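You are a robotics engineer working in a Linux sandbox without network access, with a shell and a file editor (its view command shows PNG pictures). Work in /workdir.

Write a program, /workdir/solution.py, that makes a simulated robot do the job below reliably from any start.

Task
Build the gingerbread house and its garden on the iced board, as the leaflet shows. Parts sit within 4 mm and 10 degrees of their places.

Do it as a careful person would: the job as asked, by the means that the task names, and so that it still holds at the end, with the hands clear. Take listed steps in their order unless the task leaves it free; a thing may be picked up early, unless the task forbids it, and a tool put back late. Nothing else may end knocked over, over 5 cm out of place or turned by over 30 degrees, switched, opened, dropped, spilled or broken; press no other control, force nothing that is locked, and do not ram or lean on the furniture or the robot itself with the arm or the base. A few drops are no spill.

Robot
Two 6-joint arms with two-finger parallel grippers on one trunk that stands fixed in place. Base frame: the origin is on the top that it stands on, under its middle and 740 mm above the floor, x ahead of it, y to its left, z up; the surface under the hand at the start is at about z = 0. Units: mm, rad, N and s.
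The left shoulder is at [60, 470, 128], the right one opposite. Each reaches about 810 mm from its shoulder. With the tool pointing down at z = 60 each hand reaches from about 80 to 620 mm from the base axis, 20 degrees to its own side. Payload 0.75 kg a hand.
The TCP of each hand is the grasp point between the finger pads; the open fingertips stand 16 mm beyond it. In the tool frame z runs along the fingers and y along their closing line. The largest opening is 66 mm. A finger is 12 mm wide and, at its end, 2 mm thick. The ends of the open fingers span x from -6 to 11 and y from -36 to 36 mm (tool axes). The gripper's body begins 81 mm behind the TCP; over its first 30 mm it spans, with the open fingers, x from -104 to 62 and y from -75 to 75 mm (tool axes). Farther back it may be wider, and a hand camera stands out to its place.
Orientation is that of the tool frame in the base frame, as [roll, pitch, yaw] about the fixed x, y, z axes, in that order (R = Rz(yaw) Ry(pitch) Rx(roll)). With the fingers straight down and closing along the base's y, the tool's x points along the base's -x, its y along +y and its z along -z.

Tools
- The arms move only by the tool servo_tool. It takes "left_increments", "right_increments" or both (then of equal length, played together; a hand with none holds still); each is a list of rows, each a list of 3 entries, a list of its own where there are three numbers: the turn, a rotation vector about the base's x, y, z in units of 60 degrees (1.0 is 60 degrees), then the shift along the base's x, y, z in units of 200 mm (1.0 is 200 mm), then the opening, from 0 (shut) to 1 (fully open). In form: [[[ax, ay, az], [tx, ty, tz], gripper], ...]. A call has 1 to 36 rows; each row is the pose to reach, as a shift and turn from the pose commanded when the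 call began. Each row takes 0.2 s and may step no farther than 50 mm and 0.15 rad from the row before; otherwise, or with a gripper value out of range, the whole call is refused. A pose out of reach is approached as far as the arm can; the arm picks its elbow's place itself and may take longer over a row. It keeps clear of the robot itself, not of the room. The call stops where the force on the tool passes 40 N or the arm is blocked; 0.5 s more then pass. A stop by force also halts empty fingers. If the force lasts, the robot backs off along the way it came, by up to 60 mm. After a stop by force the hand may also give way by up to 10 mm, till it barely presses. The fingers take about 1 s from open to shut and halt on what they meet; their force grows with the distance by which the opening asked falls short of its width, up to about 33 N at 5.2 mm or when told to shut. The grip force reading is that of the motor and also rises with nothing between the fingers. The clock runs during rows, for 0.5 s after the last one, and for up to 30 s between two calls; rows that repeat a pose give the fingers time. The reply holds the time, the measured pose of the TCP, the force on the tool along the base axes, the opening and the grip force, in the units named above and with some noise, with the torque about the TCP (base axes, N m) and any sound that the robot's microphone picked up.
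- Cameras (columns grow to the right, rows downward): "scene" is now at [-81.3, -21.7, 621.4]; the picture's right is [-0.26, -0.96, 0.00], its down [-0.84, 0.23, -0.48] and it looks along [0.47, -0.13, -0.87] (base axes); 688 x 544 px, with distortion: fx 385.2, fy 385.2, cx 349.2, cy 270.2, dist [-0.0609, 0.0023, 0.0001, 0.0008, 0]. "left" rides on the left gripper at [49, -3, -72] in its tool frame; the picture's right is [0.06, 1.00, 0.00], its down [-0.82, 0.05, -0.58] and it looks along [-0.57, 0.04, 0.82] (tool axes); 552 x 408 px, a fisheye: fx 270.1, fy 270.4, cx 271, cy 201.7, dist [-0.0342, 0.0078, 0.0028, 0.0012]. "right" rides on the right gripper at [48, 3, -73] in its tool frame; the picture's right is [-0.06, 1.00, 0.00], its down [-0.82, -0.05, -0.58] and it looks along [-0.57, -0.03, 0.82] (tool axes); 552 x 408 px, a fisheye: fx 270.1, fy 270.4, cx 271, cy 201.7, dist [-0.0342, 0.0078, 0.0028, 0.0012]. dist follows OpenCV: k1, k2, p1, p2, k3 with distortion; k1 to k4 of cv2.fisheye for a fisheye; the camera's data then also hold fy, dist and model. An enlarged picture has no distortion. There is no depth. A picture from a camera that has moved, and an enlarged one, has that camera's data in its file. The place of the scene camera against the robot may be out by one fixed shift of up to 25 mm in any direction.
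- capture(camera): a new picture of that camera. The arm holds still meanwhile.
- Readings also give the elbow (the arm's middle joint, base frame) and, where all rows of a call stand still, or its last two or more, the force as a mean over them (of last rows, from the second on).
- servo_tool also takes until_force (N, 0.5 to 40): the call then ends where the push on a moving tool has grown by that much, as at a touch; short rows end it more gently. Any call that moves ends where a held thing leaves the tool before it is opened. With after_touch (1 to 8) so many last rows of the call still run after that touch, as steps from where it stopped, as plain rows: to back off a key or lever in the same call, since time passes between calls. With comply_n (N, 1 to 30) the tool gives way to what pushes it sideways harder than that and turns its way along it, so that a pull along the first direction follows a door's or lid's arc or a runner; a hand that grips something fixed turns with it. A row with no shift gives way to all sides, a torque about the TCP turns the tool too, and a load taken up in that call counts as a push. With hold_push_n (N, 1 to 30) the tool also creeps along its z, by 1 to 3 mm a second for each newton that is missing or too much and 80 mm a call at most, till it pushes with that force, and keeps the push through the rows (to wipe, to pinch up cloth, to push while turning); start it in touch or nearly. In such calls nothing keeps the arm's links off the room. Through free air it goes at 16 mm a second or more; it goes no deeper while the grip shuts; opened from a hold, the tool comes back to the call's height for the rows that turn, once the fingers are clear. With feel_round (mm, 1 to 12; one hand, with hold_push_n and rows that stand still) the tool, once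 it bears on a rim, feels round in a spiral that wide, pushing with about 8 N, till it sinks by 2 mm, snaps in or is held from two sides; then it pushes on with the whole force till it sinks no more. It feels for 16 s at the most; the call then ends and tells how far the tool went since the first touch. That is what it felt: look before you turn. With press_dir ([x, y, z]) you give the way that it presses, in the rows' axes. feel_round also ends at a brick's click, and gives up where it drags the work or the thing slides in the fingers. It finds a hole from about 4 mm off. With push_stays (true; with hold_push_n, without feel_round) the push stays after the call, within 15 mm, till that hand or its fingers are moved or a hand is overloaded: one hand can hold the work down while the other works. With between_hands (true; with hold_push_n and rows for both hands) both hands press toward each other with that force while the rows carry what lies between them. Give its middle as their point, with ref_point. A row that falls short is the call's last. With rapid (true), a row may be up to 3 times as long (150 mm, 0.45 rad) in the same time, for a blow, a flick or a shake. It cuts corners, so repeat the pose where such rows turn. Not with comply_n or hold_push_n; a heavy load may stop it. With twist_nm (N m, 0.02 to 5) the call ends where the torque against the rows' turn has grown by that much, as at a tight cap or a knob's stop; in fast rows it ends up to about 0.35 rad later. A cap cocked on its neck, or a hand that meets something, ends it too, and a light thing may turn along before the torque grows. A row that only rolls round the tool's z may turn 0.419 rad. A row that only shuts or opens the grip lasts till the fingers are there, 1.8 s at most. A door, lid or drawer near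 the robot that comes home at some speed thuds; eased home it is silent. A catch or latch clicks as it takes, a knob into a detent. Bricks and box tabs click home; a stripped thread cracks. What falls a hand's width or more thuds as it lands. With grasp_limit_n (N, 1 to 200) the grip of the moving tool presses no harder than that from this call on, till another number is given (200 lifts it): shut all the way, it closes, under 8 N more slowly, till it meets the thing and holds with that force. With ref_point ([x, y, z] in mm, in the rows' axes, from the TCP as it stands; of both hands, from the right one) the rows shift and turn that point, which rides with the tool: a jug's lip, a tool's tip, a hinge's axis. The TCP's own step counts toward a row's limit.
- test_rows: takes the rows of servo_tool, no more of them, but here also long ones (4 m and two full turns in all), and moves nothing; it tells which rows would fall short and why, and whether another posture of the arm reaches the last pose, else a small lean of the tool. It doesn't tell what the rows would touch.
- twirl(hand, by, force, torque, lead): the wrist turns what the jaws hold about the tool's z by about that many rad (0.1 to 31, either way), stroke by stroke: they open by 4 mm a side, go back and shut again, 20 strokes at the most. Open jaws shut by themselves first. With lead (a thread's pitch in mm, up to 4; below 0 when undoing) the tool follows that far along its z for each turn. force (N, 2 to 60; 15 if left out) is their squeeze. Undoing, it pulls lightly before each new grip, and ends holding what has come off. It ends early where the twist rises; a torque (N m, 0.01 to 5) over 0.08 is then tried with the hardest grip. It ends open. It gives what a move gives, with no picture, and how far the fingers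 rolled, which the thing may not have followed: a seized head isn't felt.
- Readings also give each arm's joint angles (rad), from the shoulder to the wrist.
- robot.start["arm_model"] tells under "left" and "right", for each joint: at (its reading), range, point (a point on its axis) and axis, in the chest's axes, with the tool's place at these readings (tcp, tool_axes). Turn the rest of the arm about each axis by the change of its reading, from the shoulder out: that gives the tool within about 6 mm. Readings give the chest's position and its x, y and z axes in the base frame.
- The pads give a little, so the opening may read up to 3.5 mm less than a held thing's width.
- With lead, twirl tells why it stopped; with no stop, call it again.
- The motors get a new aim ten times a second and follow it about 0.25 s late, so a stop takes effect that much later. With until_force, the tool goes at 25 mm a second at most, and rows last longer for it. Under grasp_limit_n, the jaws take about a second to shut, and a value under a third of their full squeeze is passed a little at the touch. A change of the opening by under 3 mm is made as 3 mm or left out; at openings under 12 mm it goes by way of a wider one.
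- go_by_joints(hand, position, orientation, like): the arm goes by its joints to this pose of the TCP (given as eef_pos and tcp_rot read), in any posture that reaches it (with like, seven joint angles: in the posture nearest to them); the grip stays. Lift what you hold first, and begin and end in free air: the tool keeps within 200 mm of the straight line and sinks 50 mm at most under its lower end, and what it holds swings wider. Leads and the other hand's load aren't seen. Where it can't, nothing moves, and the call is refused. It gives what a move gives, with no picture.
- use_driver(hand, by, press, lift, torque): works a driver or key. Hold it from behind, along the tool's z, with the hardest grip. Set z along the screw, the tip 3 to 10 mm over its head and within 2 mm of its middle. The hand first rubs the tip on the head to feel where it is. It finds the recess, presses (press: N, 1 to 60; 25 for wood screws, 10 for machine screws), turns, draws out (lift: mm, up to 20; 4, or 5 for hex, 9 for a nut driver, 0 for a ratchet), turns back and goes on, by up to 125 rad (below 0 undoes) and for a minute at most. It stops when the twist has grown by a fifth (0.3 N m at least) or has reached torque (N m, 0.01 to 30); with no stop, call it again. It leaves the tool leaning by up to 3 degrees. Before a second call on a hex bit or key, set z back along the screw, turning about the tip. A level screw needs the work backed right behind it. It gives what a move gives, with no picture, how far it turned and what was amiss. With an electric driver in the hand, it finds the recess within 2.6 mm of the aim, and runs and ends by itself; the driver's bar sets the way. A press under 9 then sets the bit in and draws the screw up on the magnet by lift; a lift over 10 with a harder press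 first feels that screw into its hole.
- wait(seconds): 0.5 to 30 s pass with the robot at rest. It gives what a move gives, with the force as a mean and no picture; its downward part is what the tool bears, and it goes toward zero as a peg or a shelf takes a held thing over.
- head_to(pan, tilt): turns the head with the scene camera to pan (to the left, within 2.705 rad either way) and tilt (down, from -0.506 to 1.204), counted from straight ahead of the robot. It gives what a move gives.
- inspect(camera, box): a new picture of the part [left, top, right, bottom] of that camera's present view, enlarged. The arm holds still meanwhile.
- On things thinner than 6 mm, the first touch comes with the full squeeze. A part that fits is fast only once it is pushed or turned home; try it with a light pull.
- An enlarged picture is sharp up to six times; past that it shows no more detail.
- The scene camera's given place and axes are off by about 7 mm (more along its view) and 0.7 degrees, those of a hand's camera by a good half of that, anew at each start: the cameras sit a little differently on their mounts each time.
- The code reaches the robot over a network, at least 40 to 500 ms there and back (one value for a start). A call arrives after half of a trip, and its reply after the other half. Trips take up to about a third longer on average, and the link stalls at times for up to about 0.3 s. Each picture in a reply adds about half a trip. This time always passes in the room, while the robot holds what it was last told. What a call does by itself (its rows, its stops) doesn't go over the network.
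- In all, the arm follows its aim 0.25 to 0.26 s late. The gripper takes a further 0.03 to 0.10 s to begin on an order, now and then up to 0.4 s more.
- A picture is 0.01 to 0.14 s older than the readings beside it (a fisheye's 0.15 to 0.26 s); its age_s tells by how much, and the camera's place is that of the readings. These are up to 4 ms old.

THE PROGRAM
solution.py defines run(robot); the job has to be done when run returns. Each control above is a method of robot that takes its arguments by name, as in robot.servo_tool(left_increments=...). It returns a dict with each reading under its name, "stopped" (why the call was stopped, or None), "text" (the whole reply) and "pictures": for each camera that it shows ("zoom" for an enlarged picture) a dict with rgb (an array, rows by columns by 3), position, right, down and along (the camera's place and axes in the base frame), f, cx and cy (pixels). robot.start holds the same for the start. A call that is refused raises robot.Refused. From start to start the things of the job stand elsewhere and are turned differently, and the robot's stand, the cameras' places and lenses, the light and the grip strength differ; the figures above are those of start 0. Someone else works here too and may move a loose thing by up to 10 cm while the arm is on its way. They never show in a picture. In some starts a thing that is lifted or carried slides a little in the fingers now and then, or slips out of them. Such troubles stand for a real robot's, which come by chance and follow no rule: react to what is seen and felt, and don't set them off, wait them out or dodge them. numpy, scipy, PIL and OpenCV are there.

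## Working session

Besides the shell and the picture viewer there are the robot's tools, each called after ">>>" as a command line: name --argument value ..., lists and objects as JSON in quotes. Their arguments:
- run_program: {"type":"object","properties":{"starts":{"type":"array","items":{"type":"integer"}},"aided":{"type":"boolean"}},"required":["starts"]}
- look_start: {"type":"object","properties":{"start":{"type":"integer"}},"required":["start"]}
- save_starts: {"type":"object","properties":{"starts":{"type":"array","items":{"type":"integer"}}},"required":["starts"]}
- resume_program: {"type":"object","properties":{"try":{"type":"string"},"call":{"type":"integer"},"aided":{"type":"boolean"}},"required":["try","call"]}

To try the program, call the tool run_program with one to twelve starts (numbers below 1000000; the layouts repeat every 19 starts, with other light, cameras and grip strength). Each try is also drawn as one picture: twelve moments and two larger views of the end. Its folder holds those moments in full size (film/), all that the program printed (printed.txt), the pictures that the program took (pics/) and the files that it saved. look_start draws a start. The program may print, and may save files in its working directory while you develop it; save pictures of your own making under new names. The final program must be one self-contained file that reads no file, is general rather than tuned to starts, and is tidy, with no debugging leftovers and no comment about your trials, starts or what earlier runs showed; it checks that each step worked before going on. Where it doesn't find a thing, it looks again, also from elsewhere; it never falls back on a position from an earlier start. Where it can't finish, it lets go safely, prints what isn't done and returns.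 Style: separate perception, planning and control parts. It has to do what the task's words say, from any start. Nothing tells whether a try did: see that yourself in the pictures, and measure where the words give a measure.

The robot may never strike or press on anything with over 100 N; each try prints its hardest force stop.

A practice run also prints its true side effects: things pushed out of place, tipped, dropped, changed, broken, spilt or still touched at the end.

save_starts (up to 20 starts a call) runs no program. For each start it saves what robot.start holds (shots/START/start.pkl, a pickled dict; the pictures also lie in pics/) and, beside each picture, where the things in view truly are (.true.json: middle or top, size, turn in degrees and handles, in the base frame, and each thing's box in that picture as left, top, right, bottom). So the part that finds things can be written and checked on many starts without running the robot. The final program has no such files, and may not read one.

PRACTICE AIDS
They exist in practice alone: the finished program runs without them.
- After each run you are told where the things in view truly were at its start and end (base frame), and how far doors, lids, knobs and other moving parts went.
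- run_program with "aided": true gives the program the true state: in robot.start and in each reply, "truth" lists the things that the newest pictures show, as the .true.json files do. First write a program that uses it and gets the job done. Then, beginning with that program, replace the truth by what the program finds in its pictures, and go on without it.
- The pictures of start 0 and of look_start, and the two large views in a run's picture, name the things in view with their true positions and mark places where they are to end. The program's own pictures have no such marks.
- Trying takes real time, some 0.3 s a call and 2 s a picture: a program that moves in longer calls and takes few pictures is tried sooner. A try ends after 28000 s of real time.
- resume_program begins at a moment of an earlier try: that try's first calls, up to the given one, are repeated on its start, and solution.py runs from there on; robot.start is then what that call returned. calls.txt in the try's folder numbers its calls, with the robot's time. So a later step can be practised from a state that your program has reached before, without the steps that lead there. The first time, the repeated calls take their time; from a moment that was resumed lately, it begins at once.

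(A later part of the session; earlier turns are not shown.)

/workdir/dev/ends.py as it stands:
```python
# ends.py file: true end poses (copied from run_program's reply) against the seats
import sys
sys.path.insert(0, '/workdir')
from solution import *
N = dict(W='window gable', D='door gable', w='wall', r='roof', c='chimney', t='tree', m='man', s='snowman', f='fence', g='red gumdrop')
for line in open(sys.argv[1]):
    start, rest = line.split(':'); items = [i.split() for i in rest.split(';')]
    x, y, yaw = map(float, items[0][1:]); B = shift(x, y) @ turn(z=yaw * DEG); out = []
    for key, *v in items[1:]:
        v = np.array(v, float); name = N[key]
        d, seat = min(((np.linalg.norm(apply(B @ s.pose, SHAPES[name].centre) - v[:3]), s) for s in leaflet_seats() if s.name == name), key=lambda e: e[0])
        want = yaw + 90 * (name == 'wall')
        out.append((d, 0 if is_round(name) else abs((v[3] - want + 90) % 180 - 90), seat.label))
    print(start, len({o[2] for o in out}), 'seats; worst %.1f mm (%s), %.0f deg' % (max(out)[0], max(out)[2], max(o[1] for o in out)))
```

>>> run_program --starts '[257,258,259,260,261,262,263,264,265,266]'

```text
start 257: the program ran to its end; ended at 1123 s after 676 calls; force stops 0; side effects: none; picture: runs/050_start257/film.png
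truly, at the start (base frame, mm): iced cake board middle [405.0, -33.0, 11.0], turned -89.0 degrees; window gable middle [444.0, 201.0, 62.0], turned -88.0 degrees; door gable middle [402.0, 200.0, 62.0], turned -88.0 degrees; gingerbread wall middle [318.0, 198.0, 40.0], turned -88.0 degrees; gingerbread wall middle [360.0, 199.0, 40.0], turned -88.0 degrees; gingerbread roof middle [175.0, -23.0, 10.0], turned -157.0 degrees; gingerbread roof middle [115.0, 238.0, 10.0], turned -139.0 degrees; gingerbread chimney middle [240.0, 185.0, 20.0], turned -139.0 degrees; gingerbread tree middle [429.0, -246.0, 50.0], turned -89.0 degrees; gingerbread tree middle [471.0, -245.0, 50.0], turned -89.0 degrees; gingerbread man middle [387.0, -246.0, 44.0], turned -89.0 degrees; sugar snowman middle [205.0, -391.0, 24.0], turned 111.0 degrees; gingerbread fence middle [303.0, -247.0, 29.0], turned -89.0 degrees; gingerbread fence middle [345.0, -247.0, 29.0], turned -89.0 degrees; red gumdrop middle [354.0, -376.0, 9.0], turned 85.0 degrees; red gumdrop middle [259.0, -195.0, 9.0], turned -81.0 degrees
truly, at the end (base frame, mm): iced cake board middle [405.0, -33.0, 11.0], turned -89.0 degrees; window gable middle [498.0, -32.0, 66.0], turned -89.0 degrees; door gable middle [411.0, -32.0, 66.0], turned -89.0 degrees; gingerbread wall middle [455.0, 11.0, 44.0], turned 0.0 degrees; gingerbread wall middle [456.0, -76.0, 44.0], turned -179.0 degrees; gingerbread roof middle [456.0, -72.0, 98.0], turned -90.0 degrees; gingerbread roof middle [456.0, 8.0, 98.0], turned 90.0 degrees; gingerbread chimney middle [455.0, -32.0, 135.0], turned -90.0 degrees; gingerbread tree middle [456.0, -132.0, 54.0], turned -89.0 degrees; gingerbread tree middle [454.0, 69.0, 54.0], turned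 -89.0 degrees; gingerbread man middle [362.0, 54.0, 48.0], turned 91.0 degrees; sugar snowman middle [365.0, -121.0, 38.0], turned -148.0 degrees; gingerbread fence middle [310.0, 54.0, 33.0], turned 91.0 degrees; gingerbread fence middle [312.0, -122.0, 33.0], turned -89.0 degrees; red gumdrop middle [378.0, -7.0, 23.0], turned -141.0 degrees; red gumdrop middle [379.0, -59.0, 23.0], turned 30.0 degrees
right tree: the tree has slid in the fingers
The house and its garden are built.

start 258: the program ran to its end; ended at 2060 s after 942 calls; force stops 0; side effects: none; picture: runs/050_start258/film.png
truly, at the start (base frame, mm): iced cake board middle [383.0, 62.0, 11.0], turned -91.0 degrees; window gable middle [395.0, 284.0, 62.0], turned -111.0 degrees; door gable middle [356.0, 299.0, 62.0], turned -111.0 degrees; gingerbread wall middle [277.0, 329.0, 40.0], turned -111.0 degrees; gingerbread wall middle [316.0, 314.0, 40.0], turned -111.0 degrees; gingerbread roof middle [152.0, 191.0, 10.0], turned 90.0 degrees; gingerbread roof middle [456.0, 465.0, 10.0], turned -89.0 degrees; gingerbread chimney middle [492.0, 298.0, 20.0], turned 82.0 degrees; gingerbread tree middle [443.0, -131.0, 50.0], turned -92.0 degrees; gingerbread tree middle [485.0, -132.0, 50.0], turned -92.0 degrees; gingerbread man middle [401.0, -129.0, 44.0], turned -92.0 degrees; sugar snowman middle [324.0, -220.0, 24.0], turned 75.0 degrees; gingerbread fence middle [317.0, -127.0, 29.0], turned -92.0 degrees; gingerbread fence middle [359.0, -128.0, 29.0], turned -92.0 degrees; red gumdrop middle [487.0, -288.0, 9.0], turned 123.0 degrees; red gumdrop middle [232.0, -92.0, 9.0], turned 124.0 degrees
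truly, at the end (base frame, mm): iced cake board middle [383.0, 62.0, 11.0], turned -91.0 degrees; window gable middle [477.0, 60.0, 66.0], turned -91.0 degrees; door gable middle [389.0, 61.0, 66.0], turned -91.0 degrees; gingerbread wall middle [433.0, 105.0, 44.0], turned 179.0 degrees; gingerbread wall middle [432.0, 17.0, 44.0], turned -1.0 degrees; gingerbread roof middle [431.0, 21.0, 98.0], turned -91.0 degrees; gingerbread roof middle [433.0, 100.0, 98.0], turned -91.0 degrees; gingerbread chimney middle [492.0, 298.0, 20.0], turned 82.0 degrees; gingerbread tree middle [443.0, -131.0, 50.0], turned -92.0 degrees; gingerbread tree middle [485.0, -132.0, 50.0], turned -92.0 degrees; gingerbread man middle [401.0, -129.0, 44.0], turned -92.0 degrees; sugar snowman middle [324.0, -220.0, 24.0], turned 75.0 degrees; gingerbread fence middle [317.0, -127.0, 29.0], turned -92.0 degrees; gingerbread fence middle [359.0, -128.0, 29.0], turned -92.0 degrees; red gumdrop middle [487.0, -288.0, 9.0], turned 123.0 degrees; red gumdrop middle [232.0, -92.0, 9.0], turned 124.0 degrees
right wall: the wall has slid in the fingers
right roof: a move was stopped: stopped in row 12 (left hand): the held thing left the tool; the commanded pose is now the measured one
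right wall: no wall is to be seen
right wall: no wall is to be seen
right wall: no wall is to be seen
right wall: no wall is to be seen
right wall: no wall is to be seen
right wall: no wall is to be seen
right wall: no wall is to be seen
right wall: no wall is to be seen
right wall: no wall is to be seen
right wall: no wall is to be seen
right wall: no wall is to be seen
right wall: no wall is to be seen
Not done: right wall, right roof, chimney, left tree, right tree, snowman, man, left red gumdrop, right red gumdrop, left yellow gumdrop, right yellow gumdrop, left green gumdrop, right green gumdrop, left fence, right fence

start 259: the program ran to its end; ended at 1186 s after 597 calls; force stops 0; side effects: none; picture: runs/050_start259/film.png
truly, at the start (base frame, mm): iced cake board middle [392.0, -49.0, 11.0], turned -91.0 degrees; window gable middle [459.0, 187.0, 62.0], turned -100.0 degrees; door gable middle [418.0, 194.0, 62.0], turned -100.0 degrees; gingerbread wall middle [335.0, 208.0, 40.0], turned -100.0 degrees; gingerbread wall middle [377.0, 201.0, 40.0], turned -100.0 degrees; gingerbread roof middle [145.0, 64.0, 10.0], turned -22.0 degrees; gingerbread roof middle [216.0, 294.0, 10.0], turned -6.0 degrees; gingerbread chimney middle [397.0, 392.0, 20.0], turned 42.0 degrees; gingerbread tree middle [428.0, -234.0, 50.0], turned -90.0 degrees; gingerbread tree middle [470.0, -234.0, 50.0], turned -90.0 degrees; gingerbread man middle [386.0, -234.0, 44.0], turned -90.0 degrees; sugar snowman middle [415.0, -300.0, 24.0], turned -89.0 degrees; gingerbread fence middle [302.0, -233.0, 29.0], turned -90.0 degrees; gingerbread fence middle [344.0, -233.0, 29.0], turned -90.0 degrees; red gumdrop middle [127.0, -310.0, 9.0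], turned 139.0 degrees; red gumdrop middle [227.0, -96.0, 9.0], turned 157.0 degrees
truly, at the end (base frame, mm): iced cake board middle [392.0, -49.0, 11.0], turned -91.0 degrees; window gable middle [485.0, -50.0, 66.0], turned -91.0 degrees; door gable middle [398.0, -49.0, 66.0], turned 89.0 degrees; gingerbread wall middle [442.0, -7.0, 44.0], turned 179.0 degrees; gingerbread wall middle [440.0, -94.0, 44.0], turned 179.0 degrees; gingerbread roof middle [439.0, -89.0, 98.0], turned 89.0 degrees; gingerbread roof middle [444.0, -10.0, 98.0], turned -91.0 degrees; gingerbread chimney middle [442.0, -50.0, 135.0], turned -91.0 degrees; gingerbread tree middle [444.0, 50.0, 54.0], turned -90.0 degrees; gingerbread tree middle [442.0, -151.0, 54.0], turned -91.0 degrees; gingerbread man middle [352.0, 40.0, 48.0], turned 89.0 degrees; sugar snowman middle [349.0, -138.0, 38.0], turned 164.0 degrees; gingerbread fence middle [302.0, -233.0, 29.0], turned -90.0 degrees; gingerbread fence middle [344.0, -233.0, 29.0], turned -90.0 degrees; red gumdrop middle [62.0, -344.0, 9.0], turned 139.0 degrees; red gumdrop middle [366.0, -23.0, 23.0], turned -20.0 degrees
left wall: the wall has slid in the fingers
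right red gumdrop: the red gumdrop isn't where it was
right red gumdrop: the red gumdrop can't be brought there
right red gumdrop: the red gumdrop can't be brought there
right red gumdrop: the red gumdrop can't be brought there
right red gumdrop: the red gumdrop can't be brought there
right red gumdrop: the red gumdrop can't be brought there
right red gumdrop: the red gumdrop can't be brought there
right red gumdrop: the red gumdrop can't be brought there
right red gumdrop: the red gumdrop can't be brought there
right red gumdrop: the red gumdrop can't be brought there
right red gumdrop: the red gumdrop can't be brought there
right red gumdrop: the red gumdrop can't be brought there
right red gumdrop: the red gumdrop can't be brought there
right red gumdrop: the red gumdrop can't be brought there
Not done: right red gumdrop, left yellow gumdrop, right yellow gumdrop, left green gumdrop, right green gumdrop, left fence, right fence

start 260: the program ran to its end; ended at 1163 s after 698 calls; force stops 0; side effects: none; picture: runs/050_start260/film.png
truly, at the start (base frame, mm): iced cake board middle [372.0, 70.0, 11.0], turned -91.0 degrees; window gable middle [439.0, 298.0, 62.0], turned -92.0 degrees; door gable middle [397.0, 300.0, 62.0], turned -92.0 degrees; gingerbread wall middle [313.0, 303.0, 40.0], turned -92.0 degrees; gingerbread wall middle [355.0, 302.0, 40.0], turned -92.0 degrees; gingerbread roof middle [88.0, 149.0, 10.0], turned -49.0 degrees; gingerbread roof middle [241.0, 457.0, 10.0], turned -136.0 degrees; gingerbread chimney middle [496.0, 427.0, 20.0], turned -62.0 degrees; gingerbread tree middle [460.0, -135.0, 50.0], turned -90.0 degrees; gingerbread tree middle [502.0, -135.0, 50.0], turned -90.0 degrees; gingerbread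 man middle [418.0, -135.0, 44.0], turned -90.0 degrees; sugar snowman middle [592.0, -213.0, 24.0], turned -75.0 degrees; gingerbread fence middle [334.0, -135.0, 29.0], turned -90.0 degrees; gingerbread fence middle [376.0, -135.0, 29.0], turned -90.0 degrees; red gumdrop middle [167.0, 49.0, 9.0], turned 136.0 degrees; red gumdrop middle [214.0, -31.0, 9.0], turned 139.0 degrees
truly, at the end (base frame, mm): iced cake board middle [372.0, 70.0, 11.0], turned -91.0 degrees; window gable middle [466.0, 69.0, 66.0], turned -90.0 degrees; door gable middle [378.0, 69.0, 66.0], turned -91.0 degrees; gingerbread wall middle [422.0, 112.0, 44.0], turned 179.0 degrees; gingerbread wall middle [421.0, 26.0, 44.0], turned -1.0 degrees; gingerbread roof middle [421.0, 29.0, 98.0], turned 90.0 degrees; gingerbread roof middle [422.0, 109.0, 98.0], turned 90.0 degrees; gingerbread chimney middle [423.0, 69.0, 135.0], turned 90.0 degrees; gingerbread tree middle [424.0, 170.0, 54.0], turned -91.0 degrees; gingerbread tree middle [421.0, -33.0, 54.0], turned -91.0 degrees; gingerbread man middle [332.0, 158.0, 48.0], turned -91.0 degrees; sugar snowman middle [329.0, -18.0, 38.0], turned -134.0 degrees; gingerbread fence middle [279.0, 158.0, 33.0], turned -91.0 degrees; gingerbread fence middle [278.0, -16.0, 33.0], turned -91.0 degrees; red gumdrop middle [346.0, 96.0, 23.0], turned -67.0 degrees; red gumdrop middle [346.0, 45.0, 23.0], turned -91.0 degrees
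The house and its garden are built.

start 261: the program ran to its end; ended at 1385 s after 841 calls; force stops 0; side effects: none; picture: runs/050_start261/film.png
truly, at the start (base frame, mm): iced cake board middle [313.0, -98.0, 11.0], turned -87.0 degrees; window gable middle [452.0, 149.0, 62.0], turned -84.0 degrees; door gable middle [410.0, 145.0, 62.0], turned -84.0 degrees; gingerbread wall middle [327.0, 136.0, 40.0], turned -84.0 degrees; gingerbread wall middle [368.0, 140.0, 40.0], turned -84.0 degrees; gingerbread roof middle [205.0, 157.0, 10.0], turned 109.0 degrees; gingerbread roof middle [199.0, 306.0, 10.0], turned -177.0 degrees; gingerbread chimney middle [345.0, 245.0, 20.0], turned -146.0 degrees; gingerbread tree middle [410.0, -285.0, 50.0], turned -90.0 degrees; gingerbread tree middle [452.0, -285.0, 50.0], turned -90.0 degrees; gingerbread man middle [368.0, -285.0, 44.0], turned -90.0 degrees; sugar snowman middle [220.0, -350.0, 24.0], turned 44.0 degrees; gingerbread fence middle [284.0, -285.0, 29.0], turned -90.0 degrees; gingerbread fence middle [326.0, -285.0, 29.0], turned -90.0 degrees; red gumdrop middle [109.0, -21.0, 9.0], turned -95.0 degrees; red gumdrop middle [501.0, -329.0, 9.0], turned 136.0 degrees
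truly, at the end (base frame, mm): iced cake board middle [313.0, -98.0, 11.0], turned -87.0 degrees; window gable middle [406.0, -93.0, 66.0], turned -87.0 degrees; door gable middle [319.0, -98.0, 66.0], turned -87.0 degrees; gingerbread wall middle [360.0, -52.0, 44.0], turned -177.0 degrees; gingerbread wall middle [364.0, -139.0, 44.0], turned -177.0 degrees; gingerbread roof middle [360.0, -56.0, 98.0], turned 93.0 degrees; gingerbread roof middle [364.0, -135.0, 98.0], turned 93.0 degrees; gingerbread chimney middle [361.0, -96.0, 135.0], turned 93.0 degrees; gingerbread tree middle [357.0, 5.0, 54.0], turned 93.0 degrees; gingerbread tree middle [369.0, -197.0, 54.0], turned -88.0 degrees; gingerbread man middle [266.0, -13.0, 48.0], turned -87.0 degrees; sugar snowman middle [275.0, -189.0, 38.0], turned 175.0 degrees; gingerbread fence middle [215.0, -14.0, 33.0], turned 93.0 degrees; gingerbread fence middle [222.0, -190.0, 33.0], turned -87.0 degrees; red gumdrop middle [289.0, -127.0, 23.0], turned 120.0 degrees; red gumdrop middle [285.0, -74.0, 23.0], turned 55.0 degrees
right wall: the wall has slid in the fingers
door gable: the door gable has slid in the fingers
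right roof: a move was stopped: stopped in row 7 (right hand): the held thing left the tool; the commanded pose is now the measured one
left tree: the tree has slid in the fingers
left tree: the tree has slid in the fingers
The house and its garden are built.

start 262: the program ran to its end; ended at 1240 s after 663 calls; force stops 0; side effects: none; picture: runs/050_start262/film.png
truly, at the start (base frame, mm): iced cake board middle [387.0, -86.0, 11.0], turned -84.0 degrees; window gable middle [443.0, 169.0, 62.0], turned -86.0 degrees; door gable middle [401.0, 166.0, 62.0], turned -86.0 degrees; gingerbread wall middle [317.0, 160.0, 40.0], turned -86.0 degrees; gingerbread wall middle [359.0, 163.0, 40.0], turned -86.0 degrees; gingerbread roof middle [128.0, 25.0, 10.0], turned -168.0 degrees; gingerbread roof middle [140.0, 261.0, 10.0], turned 81.0 degrees; gingerbread chimney middle [351.0, 296.0, 20.0], turned -77.0 degrees; gingerbread tree middle [445.0, -322.0, 50.0], turned -90.0 degrees; gingerbread tree middle [487.0, -322.0, 50.0], turned -90.0 degrees; gingerbread man middle [403.0, -322.0, 44.0], turned -90.0 degrees; sugar snowman middle [548.0, -361.0, 24.0], turned 43.0 degrees; gingerbread fence middle [319.0, -322.0, 29.0], turned -90.0 degrees; gingerbread fence middle [361.0, -322.0, 29.0], turned -90.0 degrees; red gumdrop middle [166.0, -160.0, 9.0], turned 41.0 degrees; red gumdrop middle [475.0, -449.0, 9.0], turned 59.0 degrees
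truly, at the end (base frame, mm): iced cake board middle [387.0, -86.0, 11.0], turned -84.0 degrees; window gable middle [480.0, -78.0, 66.0], turned -85.0 degrees; door gable middle [394.0, -87.0, 66.0], turned -84.0 degrees; gingerbread wall middle [432.0, -39.0, 44.0], turned 6.0 degrees; gingerbread wall middle [440.0, -125.0, 44.0], turned -174.0 degrees; gingerbread roof middle [441.0, -122.0, 98.0], turned -84.0 degrees; gingerbread roof middle [434.0, -43.0, 98.0], turned -84.0 degrees; gingerbread chimney middle [437.0, -82.0, 135.0], turned 96.0 degrees; gingerbread tree middle [427.0, 19.0, 54.0], turned 96.0 degrees; gingerbread tree middle [447.0, -182.0, 54.0], turned -85.0 degrees; gingerbread man middle [337.0, -3.0, 48.0], turned -84.0 degrees; sugar snowman middle [354.0, -179.0, 38.0], turned -33.0 degrees; gingerbread fence middle [303.0, -183.0, 33.0], turned -84.0 degrees; gingerbread fence middle [285.0, -9.0, 33.0], turned 96.0 degrees; red gumdrop middle [358.0, -64.0, 23.0], turned -78.0 degrees; red gumdrop middle [365.0, -115.0, 23.0], turned 139.0 degrees
The house and its garden are built.

start 263: the program ran to its end; ended at 1246 s after 675 calls; force stops 0; side effects: none; picture: runs/050_start263/film.png
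truly, at the start (base frame, mm): iced cake board middle [370.0, -85.0, 11.0], turned -90.0 degrees; window gable middle [502.0, 160.0, 62.0], turned -94.0 degrees; door gable middle [460.0, 163.0, 62.0], turned -94.0 degrees; gingerbread wall middle [376.0, 169.0, 40.0], turned -94.0 degrees; gingerbread wall middle [418.0, 166.0, 40.0], turned -94.0 degrees; gingerbread roof middle [172.0, 34.0, 10.0], turned 157.0 degrees; gingerbread roof middle [239.0, 291.0, 10.0], turned -140.0 degrees; gingerbread chimney middle [643.0, 181.0, 20.0], turned -176.0 degrees; gingerbread tree middle [444.0, -302.0, 50.0], turned -92.0 degrees; gingerbread tree middle [486.0, -304.0, 50.0], turned -92.0 degrees; gingerbread man middle [402.0, -300.0, 44.0], turned -92.0 degrees; sugar snowman middle [185.0, -184.0, 24.0], turned 1.0 degrees; gingerbread fence middle [318.0, -297.0, 29.0], turned -92.0 degrees; gingerbread fence middle [360.0, -299.0, 29.0], turned -92.0 degrees; red gumdrop middle [278.0, -332.0, 9.0], turned -92.0 degrees; red gumdrop middle [189.0, -75.0, 9.0], turned -2.0 degrees
truly, at the end (base frame, mm): iced cake board middle [370.0, -85.0, 11.0], turned -90.0 degrees; window gable middle [464.0, -86.0, 66.0], turned -90.0 degrees; door gable middle [376.0, -86.0, 66.0], turned -90.0 degrees; gingerbread wall middle [419.0, -42.0, 44.0], turned 0.0 degrees; gingerbread wall middle [420.0, -128.0, 44.0], turned -180.0 degrees; gingerbread roof middle [421.0, -125.0, 98.0], turned -90.0 degrees; gingerbread roof middle [419.0, -46.0, 98.0], turned -90.0 degrees; gingerbread chimney middle [420.0, -86.0, 135.0], turned 90.0 degrees; gingerbread tree middle [421.0, 16.0, 54.0], turned 91.0 degrees; gingerbread tree middle [420.0, -185.0, 54.0], turned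 -90.0 degrees; gingerbread man middle [328.0, 4.0, 48.0], turned -90.0 degrees; sugar snowman middle [329.0, -172.0, 38.0], turned -93.0 degrees; gingerbread fence middle [277.0, -172.0, 33.0], turned -90.0 degrees; gingerbread fence middle [277.0, 2.0, 33.0], turned 90.0 degrees; red gumdrop middle [343.0, -111.0, 23.0], turned 176.0 degrees; red gumdrop middle [343.0, -59.0, 23.0], turned -150.0 degrees
door gable: the door gable has slid in the fingers
The house and its garden are built.

start 264: the program ran to its end; ended at 1347 s after 735 calls; force stops 0; side effects: none; picture: runs/050_start264/film.png
truly, at the start (base frame, mm): iced cake board middle [366.0, -23.0, 11.0], turned -90.0 degrees; window gable middle [504.0, 224.0, 62.0], turned -92.0 degrees; door gable middle [462.0, 225.0, 62.0], turned -92.0 degrees; gingerbread wall middle [378.0, 228.0, 40.0], turned -92.0 degrees; gingerbread wall middle [420.0, 227.0, 40.0], turned -92.0 degrees; gingerbread roof middle [167.0, 203.0, 10.0], turned 119.0 degrees; gingerbread roof middle [213.0, 350.0, 10.0], turned 63.0 degrees; gingerbread chimney middle [412.0, 393.0, 20.0], turned -94.0 degrees; gingerbread tree middle [458.0, -249.0, 50.0], turned -83.0 degrees; gingerbread tree middle [499.0, -244.0, 50.0], turned -83.0 degrees; gingerbread man middle [416.0, -255.0, 44.0], turned -83.0 degrees; sugar snowman middle [201.0, -114.0, 24.0], turned 30.0 degrees; gingerbread fence middle [333.0, -266.0, 29.0], turned -83.0 degrees; gingerbread fence middle [374.0, -260.0, 29.0], turned -83.0 degrees; red gumdrop middle [59.0, -214.0, 9.0], turned 25.0 degrees; red gumdrop middle [358.0, -341.0, 9.0], turned 4.0 degrees
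truly, at the end (base frame, mm): iced cake board middle [366.0, -23.0, 11.0], turned -90.0 degrees; window gable middle [459.0, -24.0, 66.0], turned -91.0 degrees; door gable middle [372.0, -23.0, 66.0], turned -91.0 degrees; gingerbread wall middle [416.0, 19.0, 44.0], turned 180.0 degrees; gingerbread wall middle [415.0, -68.0, 44.0], turned 0.0 degrees; gingerbread roof middle [414.0, -63.0, 98.0], turned -91.0 degrees; gingerbread roof middle [417.0, 16.0, 98.0], turned 89.0 degrees; gingerbread chimney middle [417.0, -24.0, 135.0], turned 89.0 degrees; gingerbread tree middle [417.0, 76.0, 54.0], turned -90.0 degrees; gingerbread tree middle [415.0, -124.0, 54.0], turned -91.0 degrees; gingerbread man middle [324.0, 65.0, 48.0], turned 90.0 degrees; sugar snowman middle [324.0, -111.0, 38.0], turned -140.0 degrees; gingerbread fence middle [273.0, 66.0, 33.0], turned 90.0 degrees; gingerbread fence middle [271.0, -110.0, 33.0], turned -90.0 degrees; red gumdrop middle [339.0, 3.0, 23.0], turned -151.0 degrees; red gumdrop middle [340.0, -49.0, 23.0], turned 179.0 degrees
left roof: the roof isn't where it was
The house and its garden are built.

start 265: the program ran to its end; ended at 1166 s after 712 calls; force stops 0; side effects: none; picture: runs/050_start265/film.png
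truly, at the start (base frame, mm): iced cake board middle [364.0, -38.0, 11.0], turned -90.0 degrees; window gable middle [468.0, 225.0, 62.0], turned -87.0 degrees; door gable middle [426.0, 223.0, 62.0], turned -87.0 degrees; gingerbread wall middle [342.0, 219.0, 40.0], turned -87.0 degrees; gingerbread wall middle [384.0, 221.0, 40.0], turned -87.0 degrees; gingerbread roof middle [94.0, 118.0, 10.0], turned 172.0 degrees; gingerbread roof middle [262.0, 359.0, 10.0], turned -116.0 degrees; gingerbread chimney middle [556.0, 262.0, 20.0], turned -13.0 degrees; gingerbread tree middle [439.0, -243.0, 50.0], turned -91.0 degrees; gingerbread tree middle [481.0, -243.0, 50.0], turned -91.0 degrees; gingerbread man middle [397.0, -242.0, 44.0], turned -91.0 degrees; sugar snowman middle [129.0, -270.0, 24.0], turned 116.0 degrees; gingerbread fence middle [313.0, -240.0, 29.0], turned -91.0 degrees; gingerbread fence middle [355.0, -241.0, 29.0], turned -91.0 degrees; red gumdrop middle [200.0, -42.0, 9.0], turned 23.0 degrees; red gumdrop middle [208.0, -181.0, 9.0], turned -113.0 degrees
truly, at the end (base frame, mm): iced cake board middle [364.0, -38.0, 11.0], turned -90.0 degrees; window gable middle [457.0, -38.0, 66.0], turned -90.0 degrees; door gable middle [370.0, -38.0, 66.0], turned -90.0 degrees; gingerbread wall middle [414.0, 6.0, 44.0], turned 0.0 degrees; gingerbread wall middle [414.0, -82.0, 44.0], turned 0.0 degrees; gingerbread roof middle [414.0, -78.0, 98.0], turned -90.0 degrees; gingerbread roof middle [413.0, 2.0, 98.0], turned -90.0 degrees; gingerbread chimney middle [413.0, -38.0, 135.0], turned -90.0 degrees; gingerbread tree middle [414.0, -139.0, 54.0], turned -90.0 degrees; gingerbread tree middle [414.0, 62.0, 54.0], turned -90.0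 degrees; gingerbread man middle [322.0, 50.0, 48.0], turned 90.0 degrees; sugar snowman middle [322.0, -125.0, 38.0], turned -84.0 degrees; gingerbread fence middle [270.0, 50.0, 33.0], turned 90.0 degrees; gingerbread fence middle [270.0, -126.0, 33.0], turned -90.0 degrees; red gumdrop middle [338.0, -65.0, 23.0], turned -126.0 degrees; red gumdrop middle [338.0, -12.0, 23.0], turned 147.0 degrees
left wall: the wall has slid in the fingers
The house and its garden are built.

start 266: the program ran to its end; ended at 1130 s after 678 calls; force stops 0; side effects: none; picture: runs/050_start266/film.png
truly, at the start (base frame, mm): iced cake board middle [342.0, -131.0, 11.0], turned 87.0 degrees; window gable middle [491.0, 106.0, 62.0], turned -94.0 degrees; door gable middle [450.0, 109.0, 62.0], turned -94.0 degrees; gingerbread wall middle [366.0, 116.0, 40.0], turned -94.0 degrees; gingerbread wall middle [408.0, 112.0, 40.0], turned -94.0 degrees; gingerbread roof middle [262.0, 96.0, 10.0], turned -104.0 degrees; gingerbread roof middle [193.0, 260.0, 10.0], turned -89.0 degrees; gingerbread chimney middle [97.0, 31.0, 20.0], turned 159.0 degrees; gingerbread tree middle [432.0, -331.0, 50.0], turned -95.0 degrees; gingerbread tree middle [474.0, -335.0, 50.0], turned -95.0 degrees; gingerbread man middle [391.0, -328.0, 44.0], turned -95.0 degrees; sugar snowman middle [138.0, -251.0, 24.0], turned -139.0 degrees; gingerbread fence middle [307.0, -321.0, 29.0], turned -95.0 degrees; gingerbread fence middle [349.0, -325.0, 29.0], turned -95.0 degrees; red gumdrop middle [212.0, -531.0, 9.0], turned -11.0 degrees; red gumdrop middle [179.0, -83.0, 9.0], turned -99.0 degrees
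truly, at the end (base frame, mm): iced cake board middle [342.0, -131.0, 11.0], turned 87.0 degrees; window gable middle [249.0, -126.0, 66.0], turned -92.0 degrees; door gable middle [336.0, -130.0, 66.0], turned -92.0 degrees; gingerbread wall middle [291.0, -172.0, 44.0], turned -3.0 degrees; gingerbread wall middle [295.0, -85.0, 44.0], turned -2.0 degrees; gingerbread roof middle [291.0, -167.0, 98.0], turned 88.0 degrees; gingerbread roof middle [294.0, -88.0, 98.0], turned -92.0 degrees; gingerbread chimney middle [292.0, -128.0, 135.0], turned -92.0 degrees; gingerbread tree middle [288.0, -230.0, 54.0], turned -93.0 degrees; gingerbread tree middle [296.0, -28.0, 54.0], turned 87.0 degrees; gingerbread man middle [380.0, -221.0, 48.0], turned 87.0 degrees; sugar snowman middle [387.0, -46.0, 38.0], turned -55.0 degrees; gingerbread fence middle [440.0, -46.0, 33.0], turned 88.0 degrees; gingerbread fence middle [432.0, -223.0, 33.0], turned -92.0 degrees; red gumdrop middle [367.0, -158.0, 23.0], turned -54.0 degrees; yellow gumdrop middle [402.0, -107.0, 23.0], turned -78.0 degrees
The house and its garden are built.
```

```bash
cd /workdir; ls runs/050_start258 runs/050_start258/film; ls runs/050_start258/pics | wc -l; cat > dev/e050.txt <<'E'
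257: B 405 -33 -89; W 498 -32 66 -89; D 411 -32 66 -89; w 455 11 44 0; w 456 -76 44 -179; r 456 -72 98 -90; r 456 8 98 90; c 455 -32 135 -90; t 456 -132 54 -89; t 454 69 54 -89; m 362 54 48 91; s 365 -121 38 -148; f 310 54 33 91; f 312 -122 33 -89; g 378 -7 23 -141; g 379 -59 23 30
258: B 383 62 -91; W 477 60 66 -91; D 389 61 66 -91; w 433 105 44 179; w 432 17 44 -1; r 431 21 98 -91; r 433 100 98 -91
260: B 372 70 -91; W 466 69 66 -90; D 378 69 66 -91; w 422 112 44 179; w 421 26 44 -1; r 421 29 98 90; r 422 109 98 90; c 423 69 135 90; t 424 170 54 -91; t 421 -33 54 -91; m 332 158 48 -91; s 329 -18 38 -134; f 279 158 33 -91; f 278 -16 33 -91; g 346 96 23 -67; g 346 45 23 -91
261: B 313 -98 -87; W 406 -93 66 -87; D 319 -98 66 -87; w 360 -52 44 -177; w 364 -139 44 -177; r 360 -56 98 93; r 364 -135 98 93; c 361 -96 135 93; t 357 5 54 93; t 369 -197 54 -88; m 266 -13 48 -87; s 275 -189 38 175; f 215 -14 33 93; f 222 -190 33 -87; g 289 -127 23 120; g 285 -74 23 55
262: B 387 -86 -84; W 480 -78 66 -85; D 394 -87 66 -84; w 432 -39 44 6; w 440 -125 44 -174; r 441 -122 98 -84; r 434 -43 98 -84; c 437 -82 135 96; t 427 19 54 96; t 447 -182 54 -85; m 337 -3 48 -84; s 354 -179 38 -33; f 303 -183 33 -84; f 285 -9 33 96; g 358 -64 23 -78; g 365 -115 23 139
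263: B 370 -85 -90; W 464 -86 66 -90; D 376 -86 66 -90; w 419 -42 44 0; w 420 -128 44 -180; r 421 -125 98 -90; r 419 -46 98 -90; c 420 -86 135 90; t 421 16 54 91; t 420 -185 54 -90; m 328 4 48 -90; s 329 -172 38 -93; f 277 -172 33 -90; f 277 2 33 90; g 343 -111 23 176; g 343 -59 23 -150
264: B 366 -23 -90; W 459 -24 66 -91; D 372 -23 66 -91; w 416 19 44 180; w 415 -68 44 0; r 414 -63 98 -91; r 417 16 98 89; c 417 -24 135 89; t 417 76 54 -90; t 415 -124 54 -91; m 324 65 48 90; s 324 -111 38 -140; f 273 66 33 90; f 271 -110 33 -90; g 339 3 23 -151; g 340 -49 23 179
265: B 364 -38 -90; W 457 -38 66 -90; D 370 -38 66 -90; w 414 6 44 0; w 414 -82 44 0; r 414 -78 98 -90; r 413 2 98 -90; c 413 -38 135 -90; t 414 -139 54 -90; t 414 62 54 -90; m 322 50 48 90; s 322 -125 38 -84; f 270 50 33 90; f 270 -126 33 -90; g 338 -65 23 -126; g 338 -12 23 147
266: B 342 -131 87; W 249 -126 66 -92; D 336 -130 66 -92; w 291 -172 44 -3; w 295 -85 44 -2; r 291 -167 98 88; r 294 -88 98 -92; c 292 -128 135 -92; t 288 -230 54 -93; t 296 -28 54 87; m 380 -221 48 87; s 387 -46 38 -55; f 440 -46 33 88; f 432 -223 33 -92; g 367 -158 23 -54
E
python dev/ends.py dev/e050.txt; timeout 40 python dev/chk.py '050_*'; sed -n 296,312p src/40_planning.py; sed -n '/    def costs/,/    def column/p' src/40_planning.py
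```

```text
runs/050_start258:
calls.txt
film
film.png
pics
printed.txt
solution.py

runs/050_start258/film:
00_0s.png
01_40s.png
02_92s.png
03_165s.png
04_269s.png
05_427s.png
06_709s.png
07_879s.png
08_1088s.png
09_1356s.png
10_1673s.png
11_2060s.png
1266
257 15 seats; worst 1.9 mm (left roof), 1 deg
258 6 seats; worst 1.6 mm (right roof), 0 deg
260 15 seats; worst 2.1 mm (left fence), 1 deg
261 15 seats; worst 2.3 mm (right fence), 1 deg
262 15 seats; worst 2.2 mm (right roof), 1 deg
263 15 seats; worst 1.9 mm (right fence), 1 deg
264 15 seats; worst 2.4 mm (left tree), 1 deg
265 15 seats; worst 1.7 mm (right red gumdrop), 0 deg
266 14 seats; worst 2.4 mm (right fence), 1 deg
        tool = arm.model.foot @ tool
        forearm = apply(arm.model.foot, np.linspace(wrist, elbow, 12, axis=-2)[..., :9, :]) - 32 * UP
        cargo = cargo @ np.swapaxes(tool[..., :3, :3], -1, -2) + tool[..., None, :3, 3]
        return (self.heights.clearance(gripper_points(tool, openings)),
                self.heights.clearance(np.concatenate([forearm, cargo], -2)).min(-1))

    def leeway(self, arm, joints, openings, give=0):
        """The clearance of gripper and forearm as a multiple of what they need, up to 2."""
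        hand, forearm = self.clearances(arm, joints, openings)
        return np.minimum(np.minimum(((hand + give) / CLOUD_NEEDS).min(-1), forearm / 10), 2)

    def column(self, arm, joints, opening, cargo):
        """Joint angles from a posture straight up, with a step aside at first if things are near."""
        asides = pixel_grid(*[np.arange(-8, 9, 4)] * 2).reshape(-1, 2)
        columns = np.array([arm.linkage.raised(joints, np.arange(20.0, 261, 20), aside) for aside in asides])
        hand, rest = self.clearances(arm, columns, opening, cargo)
        margins = np.minimum((hand - CLOUD_NEEDS).min(-1), rest - 2).clip(-5, 5).sum(1)
    def costs(self, arm, poses, grasps, give=0):
        """For each pose of a part and each grasp, the cost of holding it there and of coming and going."""
        tools = poses[:, None] @ grasps.poses
        lifted = tools.copy()
        lifted[..., :3, 3] += np.reshape([way_out(pose) for pose in poses], (-1, 1, 3)) * grasps.lifts[:, None]
        joints, lifted = arm.model.joints(tools), arm.model.joints(lifted)
        room = np.minimum(arm.linkage.room(joints), arm.linkage.room(lifted))
        tilts = np.arccos(np.clip(-tools[..., 2, 2], -1, 1))
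        costs = np.full(room.shape, np.inf)
        reached = np.argwhere((room > 0.02) & (tilts < 80 * DEG) & (np.abs(joints - lifted).max(-1) < 0.6))
        for first in range(0, len(reached), 1000):
            chosen = tuple(reached[first:first + 1000].T)
            leeway = self.leeway(arm, joints[chosen], opening_for(grasps)[chosen[1]], give)
            costs[chosen] = np.where(leeway > 0.7, (2 - leeway) ** 2, np.inf)
        return costs + 0.5 * tilts ** 2 + np.maximum(1 - room / 0.15, 0) ** 2 + arm.aversion(joints)

    def vantage(self, arm, target, tilts=(0.2, 0.6)):
        """The joint angles from which the hand's camera sees the target and the arm's model has the most to learn."""
        sight, tools = inverse(arm.tool.world) @ arm.eye.frame.world, []
        for tilt, heading, yaw, distance in itertools.product(tilts, range(6), np.arange(12) / 2, (270, 340)):
            attitude = turn(z=heading) @ turn(y=tilt) @ turn(z=yaw) @ TOOL_DOWN @ turn(*to_twist(sight)[3:])
            tools.append(shift(*target) @ attitude @ shift(z=-distance) @ inverse(sight))
        tools, best = np.array(tools), (-np.inf, None)
        joints = arm.model.joints(tools[tools[:, 2, 3] > (150 if arm.model.sightings else 195)])
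        joints = joints[arm.linkage.room(joints) > 0.12]
        for posture in joints[self.leeway(arm, joints, FULL_OPENING) >= 2]:
            gain = np.linalg.slogdet(arm.model.doubt(posture))[1] if arm.model.sightings else 0
            best = max(best, (gain - 0.4 * np.abs(posture - arm.joints).max(), posture), key=lambda entry: entry[0])
        return best[1]

    def standoff(self, arm, tool, opening):
        """The way from a pose of the tool, back along its fingers, to where nothing hangs over the gripper."""
        ways = -np.outer((60, 80, 100, 120, 140, 45, 30), tool[:3, 2])
        joints = arm.model.joints(np.array([shift(*way) @ tool for way in ways]))
        return ways[((self.leeway(arm, joints, opening) > 1) & (arm.linkage.room(joints) > 0)).argmax()]

    def display(self, arm, eye):
        """The joint angles with which the cargo is shown to a camera, as nearly as can be along the closing line."""
        poses = self.meeting_poses(arm.cargo.name)
        tools = poses @ inverse(arm.cargo.pose)
        sight = np.einsum("ni,nij->nj", unit(tools[:, :3, 3] - eye.frame.world[:3, 3]), tools[:, :3, :3])
        costs = self.costs(arm, poses, arm.held)[:, 0] + 3 * (np.maximum(sight[:, 2], 0.5) - np.abs(sight[:, 1]))
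        return arm.model.joints(tools[costs.argmin()]) if np.isfinite(costs.min()) else arm.home

    def holds(self, part):
        """For each arm, the grasps with the cost of taking the part by them. At need a fingertip may brush a thing."""
        grasps, pose = grasps_of(part.name), part.world[None]
        return {arm: grasps._replace(costs=grasps.costs + np.minimum(
            self.costs(arm, pose, grasps)[0], self.costs(arm, pose, grasps, give=3.5)[0] + self.BRUSH))
            for arm in self.arms}

    def direct(self, holds, goals, kind, give=0):
        """The cheapest way to carry a part straight to one of the goals."""
        best = Plan(np.inf)
        for arm, grasps in holds.items():
            grasps = cheapest(grasps)
            totals = grasps.costs + self.costs(arm, goals, grasps, give)
            if totals.min(initial=np.inf) < best.cost:
                pose, grasp = np.unravel_index(totals.argmin(), totals.shape)
                best = Plan(totals.min(), arm, some(grasps, grasp), goals[pose], kind)
        return best

    def plan(self, name, holds, goal):
        """The cheapest way to the goal: straight there, or by way of the top or the other hand, twice if need be."""
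        goals, grasps, in_air = goal @ symmetries(name), grasps_of(name), name in BISCUITS
        best = self.direct(holds, goals, "seat")
        if best.cost < self.DETOUR + 0.5:
            return best
        takings = {arm: grasps._replace(costs=grasps.costs + self.costs(arm, goals[:2], grasps).min(0))
                   for arm in self.arms}
        poses = self.meeting_poses(name) if in_air else self.free_poses(name)
        best = min(best, self.detour(holds, takings, poses, in_air), key=lambda plan: plan.cost)
        if best.arm or not in_air:
            return best
        for arm, last in zip(self.arms[::-1], [cheapest(options, 30) for options in takings.values()]):
            onward = (crowding(last, grasps).T + last.costs).min(1, initial=np.inf)
            takings[arm] = grasps._replace(costs=grasps.costs + onward + self.DETOUR)
        return self.detour(holds, takings, poses, in_air)

    def rescue(self, part, holds, goal):
        """The plan for a fallen part. If there is none, it is first brought, as it lies, to where it is easier to take.

        A gumdrop that lies is tipped onto its foot on the top, as a hand that leans so far has no room at its seat.
        """
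        lies, grasps = is_round(part.name) and has_toppled(part.world), grasps_of(part.name)
        plan = Plan(np.inf) if lies and part.name != "snowman" else self.plan(part.name, holds, goal)
        if lies and not plan.arm:
            plan = self.tipping(holds)
        if plan.arm:
            return plan
        poses = self.free_poses(part.name, shift(*-part.world[:3, 3]) @ part.world)
        takings = dict.fromkeys(self.arms, some(grasps, ~is_flat(part.world @ grasps.poses) & ~is_flat(grasps.poses)))
        plan = self.detour(holds, takings, poses, in_air=False)
        plan = plan if plan.arm else self.direct(holds, poses, "top")
        return plan._replace(cost=plan.cost + 3 * self.BRUSH)

    def tipping(self, holds):
        """The cheapest way to take a sweet that lies, from near enough to its top for the hand to tip it upright."""
        plans = [Plan(self.DETOUR + grasps.costs[index] + 3 * (1 + grasps.poses[index, 2, 2]), arm, some(grasps, index),
                      kind="tip") for arm, grasps in holds.items() for index in np.flatnonzero(~is_flat(grasps.poses))]
        return min([Plan(np.inf), *plans], key=lambda plan: plan.cost)

    def straddle(self, part, goal):
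        """The plan for upright fingers, wide open, at the goal of a biscuit that leans there.

        Also the shift from the goal with which they just pass its top.
        """
        grasps, top = some(grasps_of(part.name), grasps_of(part.name).widths == THICKNESS), part.shape.high * UP
        grasps = grasps._replace(widths=grasps.widths + FULL_OPENING)
        lean = (apply(part.world, top) - apply(goal, top))[:2]
        aside = shift(*unit(lean) * max(np.linalg.norm(lean) - (FULL_OPENING - THICKNESS) / 2 + FINGER_GAP, 0))
        holds = {arm: grasps._replace(costs=grasps.costs + self.costs(arm, (aside @ goal)[None], grasps)[0])
                 for arm in self.arms}
        return self.direct(holds, goal[None], "seat"), aside

    def detour(self, holds, takings, poses, in_air):
        """The cheapest change of grasp with the part in one of the poses: from hand to hand, or on the top."""
        plans = [Plan(np.inf)]
        for arm, taker in itertools.product(holds, takings):
            first, second = cheapest(holds[arm], 100), cheapest(takings[taker], 100)
            if len(poses) and len(first.poses) and len(second.poses) and not (in_air and arm is taker):
                totals = ((first.costs + self.costs(arm, poses, first))[:, :, None] + self.DETOUR
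                          + (second.costs + self.costs(taker, poses, second))[:, None])
                totals += crowding(first, second) if in_air else 0
                pose, grasp, taking = np.unravel_index(totals.argmin(), totals.shape)
                plans.append(Plan(totals.min(), arm, some(first, grasp), poses[pose], "hand" if in_air else "top",
                                  taker, some(second, taking)))
        return min(plans, key=lambda plan: plan.cost)

    @staticmethod
    def meeting_poses(name):
        return np.array([shift(x, y, 220) @ turn(z=yaw) @ turn(x=lean) @ shift(*-SHAPES[name].centre)
                         for x, y in ((300, 0), (370, 0)) for yaw in np.arange(12) * np.pi / 6
                         for lean in (0, -0.8, 0.8)])

    def free_poses(self, name, attitude=np.eye(4), snug=False):
        """Poses between the arms in which a part would rest clear of other things: with room to turn, or snugly."""
        places = pixel_grid(np.arange(110, 520, 30), np.arange(-390, 391, 30)).reshape(-1, 2)
        places = places[np.argsort(np.linalg.norm((places - (240, 0)) * (0.6, 1), axis=1))]
        disc = pixel_grid(*[np.linspace(-1, 1, 9)] * 2).reshape(-1, 2)
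        disc = (SHAPES[name].radius - 3) * disc[np.linalg.norm(disc, axis=1) <= 1]
        turns = [turn(z=yaw) @ grounded(name, attitude) for yaw in np.arange(12) * np.pi / 6]
        outlines = np.array([apply(pose, skin(name))[:, :2] if snug else disc for pose in turns])
        free = np.argwhere(self.heights.is_bare(places[:, None, None] + outlines, -2).all(-1))[:288]
        return np.array([shift(*places[place]) @ turns[yaw] for place, yaw in free]).reshape(-1, 4, 4)


def crowding(grasps, takings):
    """For each pair of grasps on one part, the cost of the two grippers' nearness."""
    costs = np.zeros((len(grasps.poses), len(takings.poses)))
    points = gripper_points(takings.poses, opening_for(takings))
    for row, (pose, width) in enumerate(zip(grasps.poses, grasps.widths)):
        local = apply(inverse(pose), points).reshape(-1, 3)
        gaps = [SHAPES["hand"].clearance(local)] + [
            SHAPES[f"finger {side}"].clearance(local - (0, side * width / 2, 0)) for side in SIDES]
        leeway = (np.min(gaps, axis=0).reshape(points.shape[:2]) / (CLOUD_NEEDS + 3)).min(1)
        costs[row] = np.where(leeway > 1, np.maximum(2 - leeway, 0) ** 2, np.inf)
    return costs
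```

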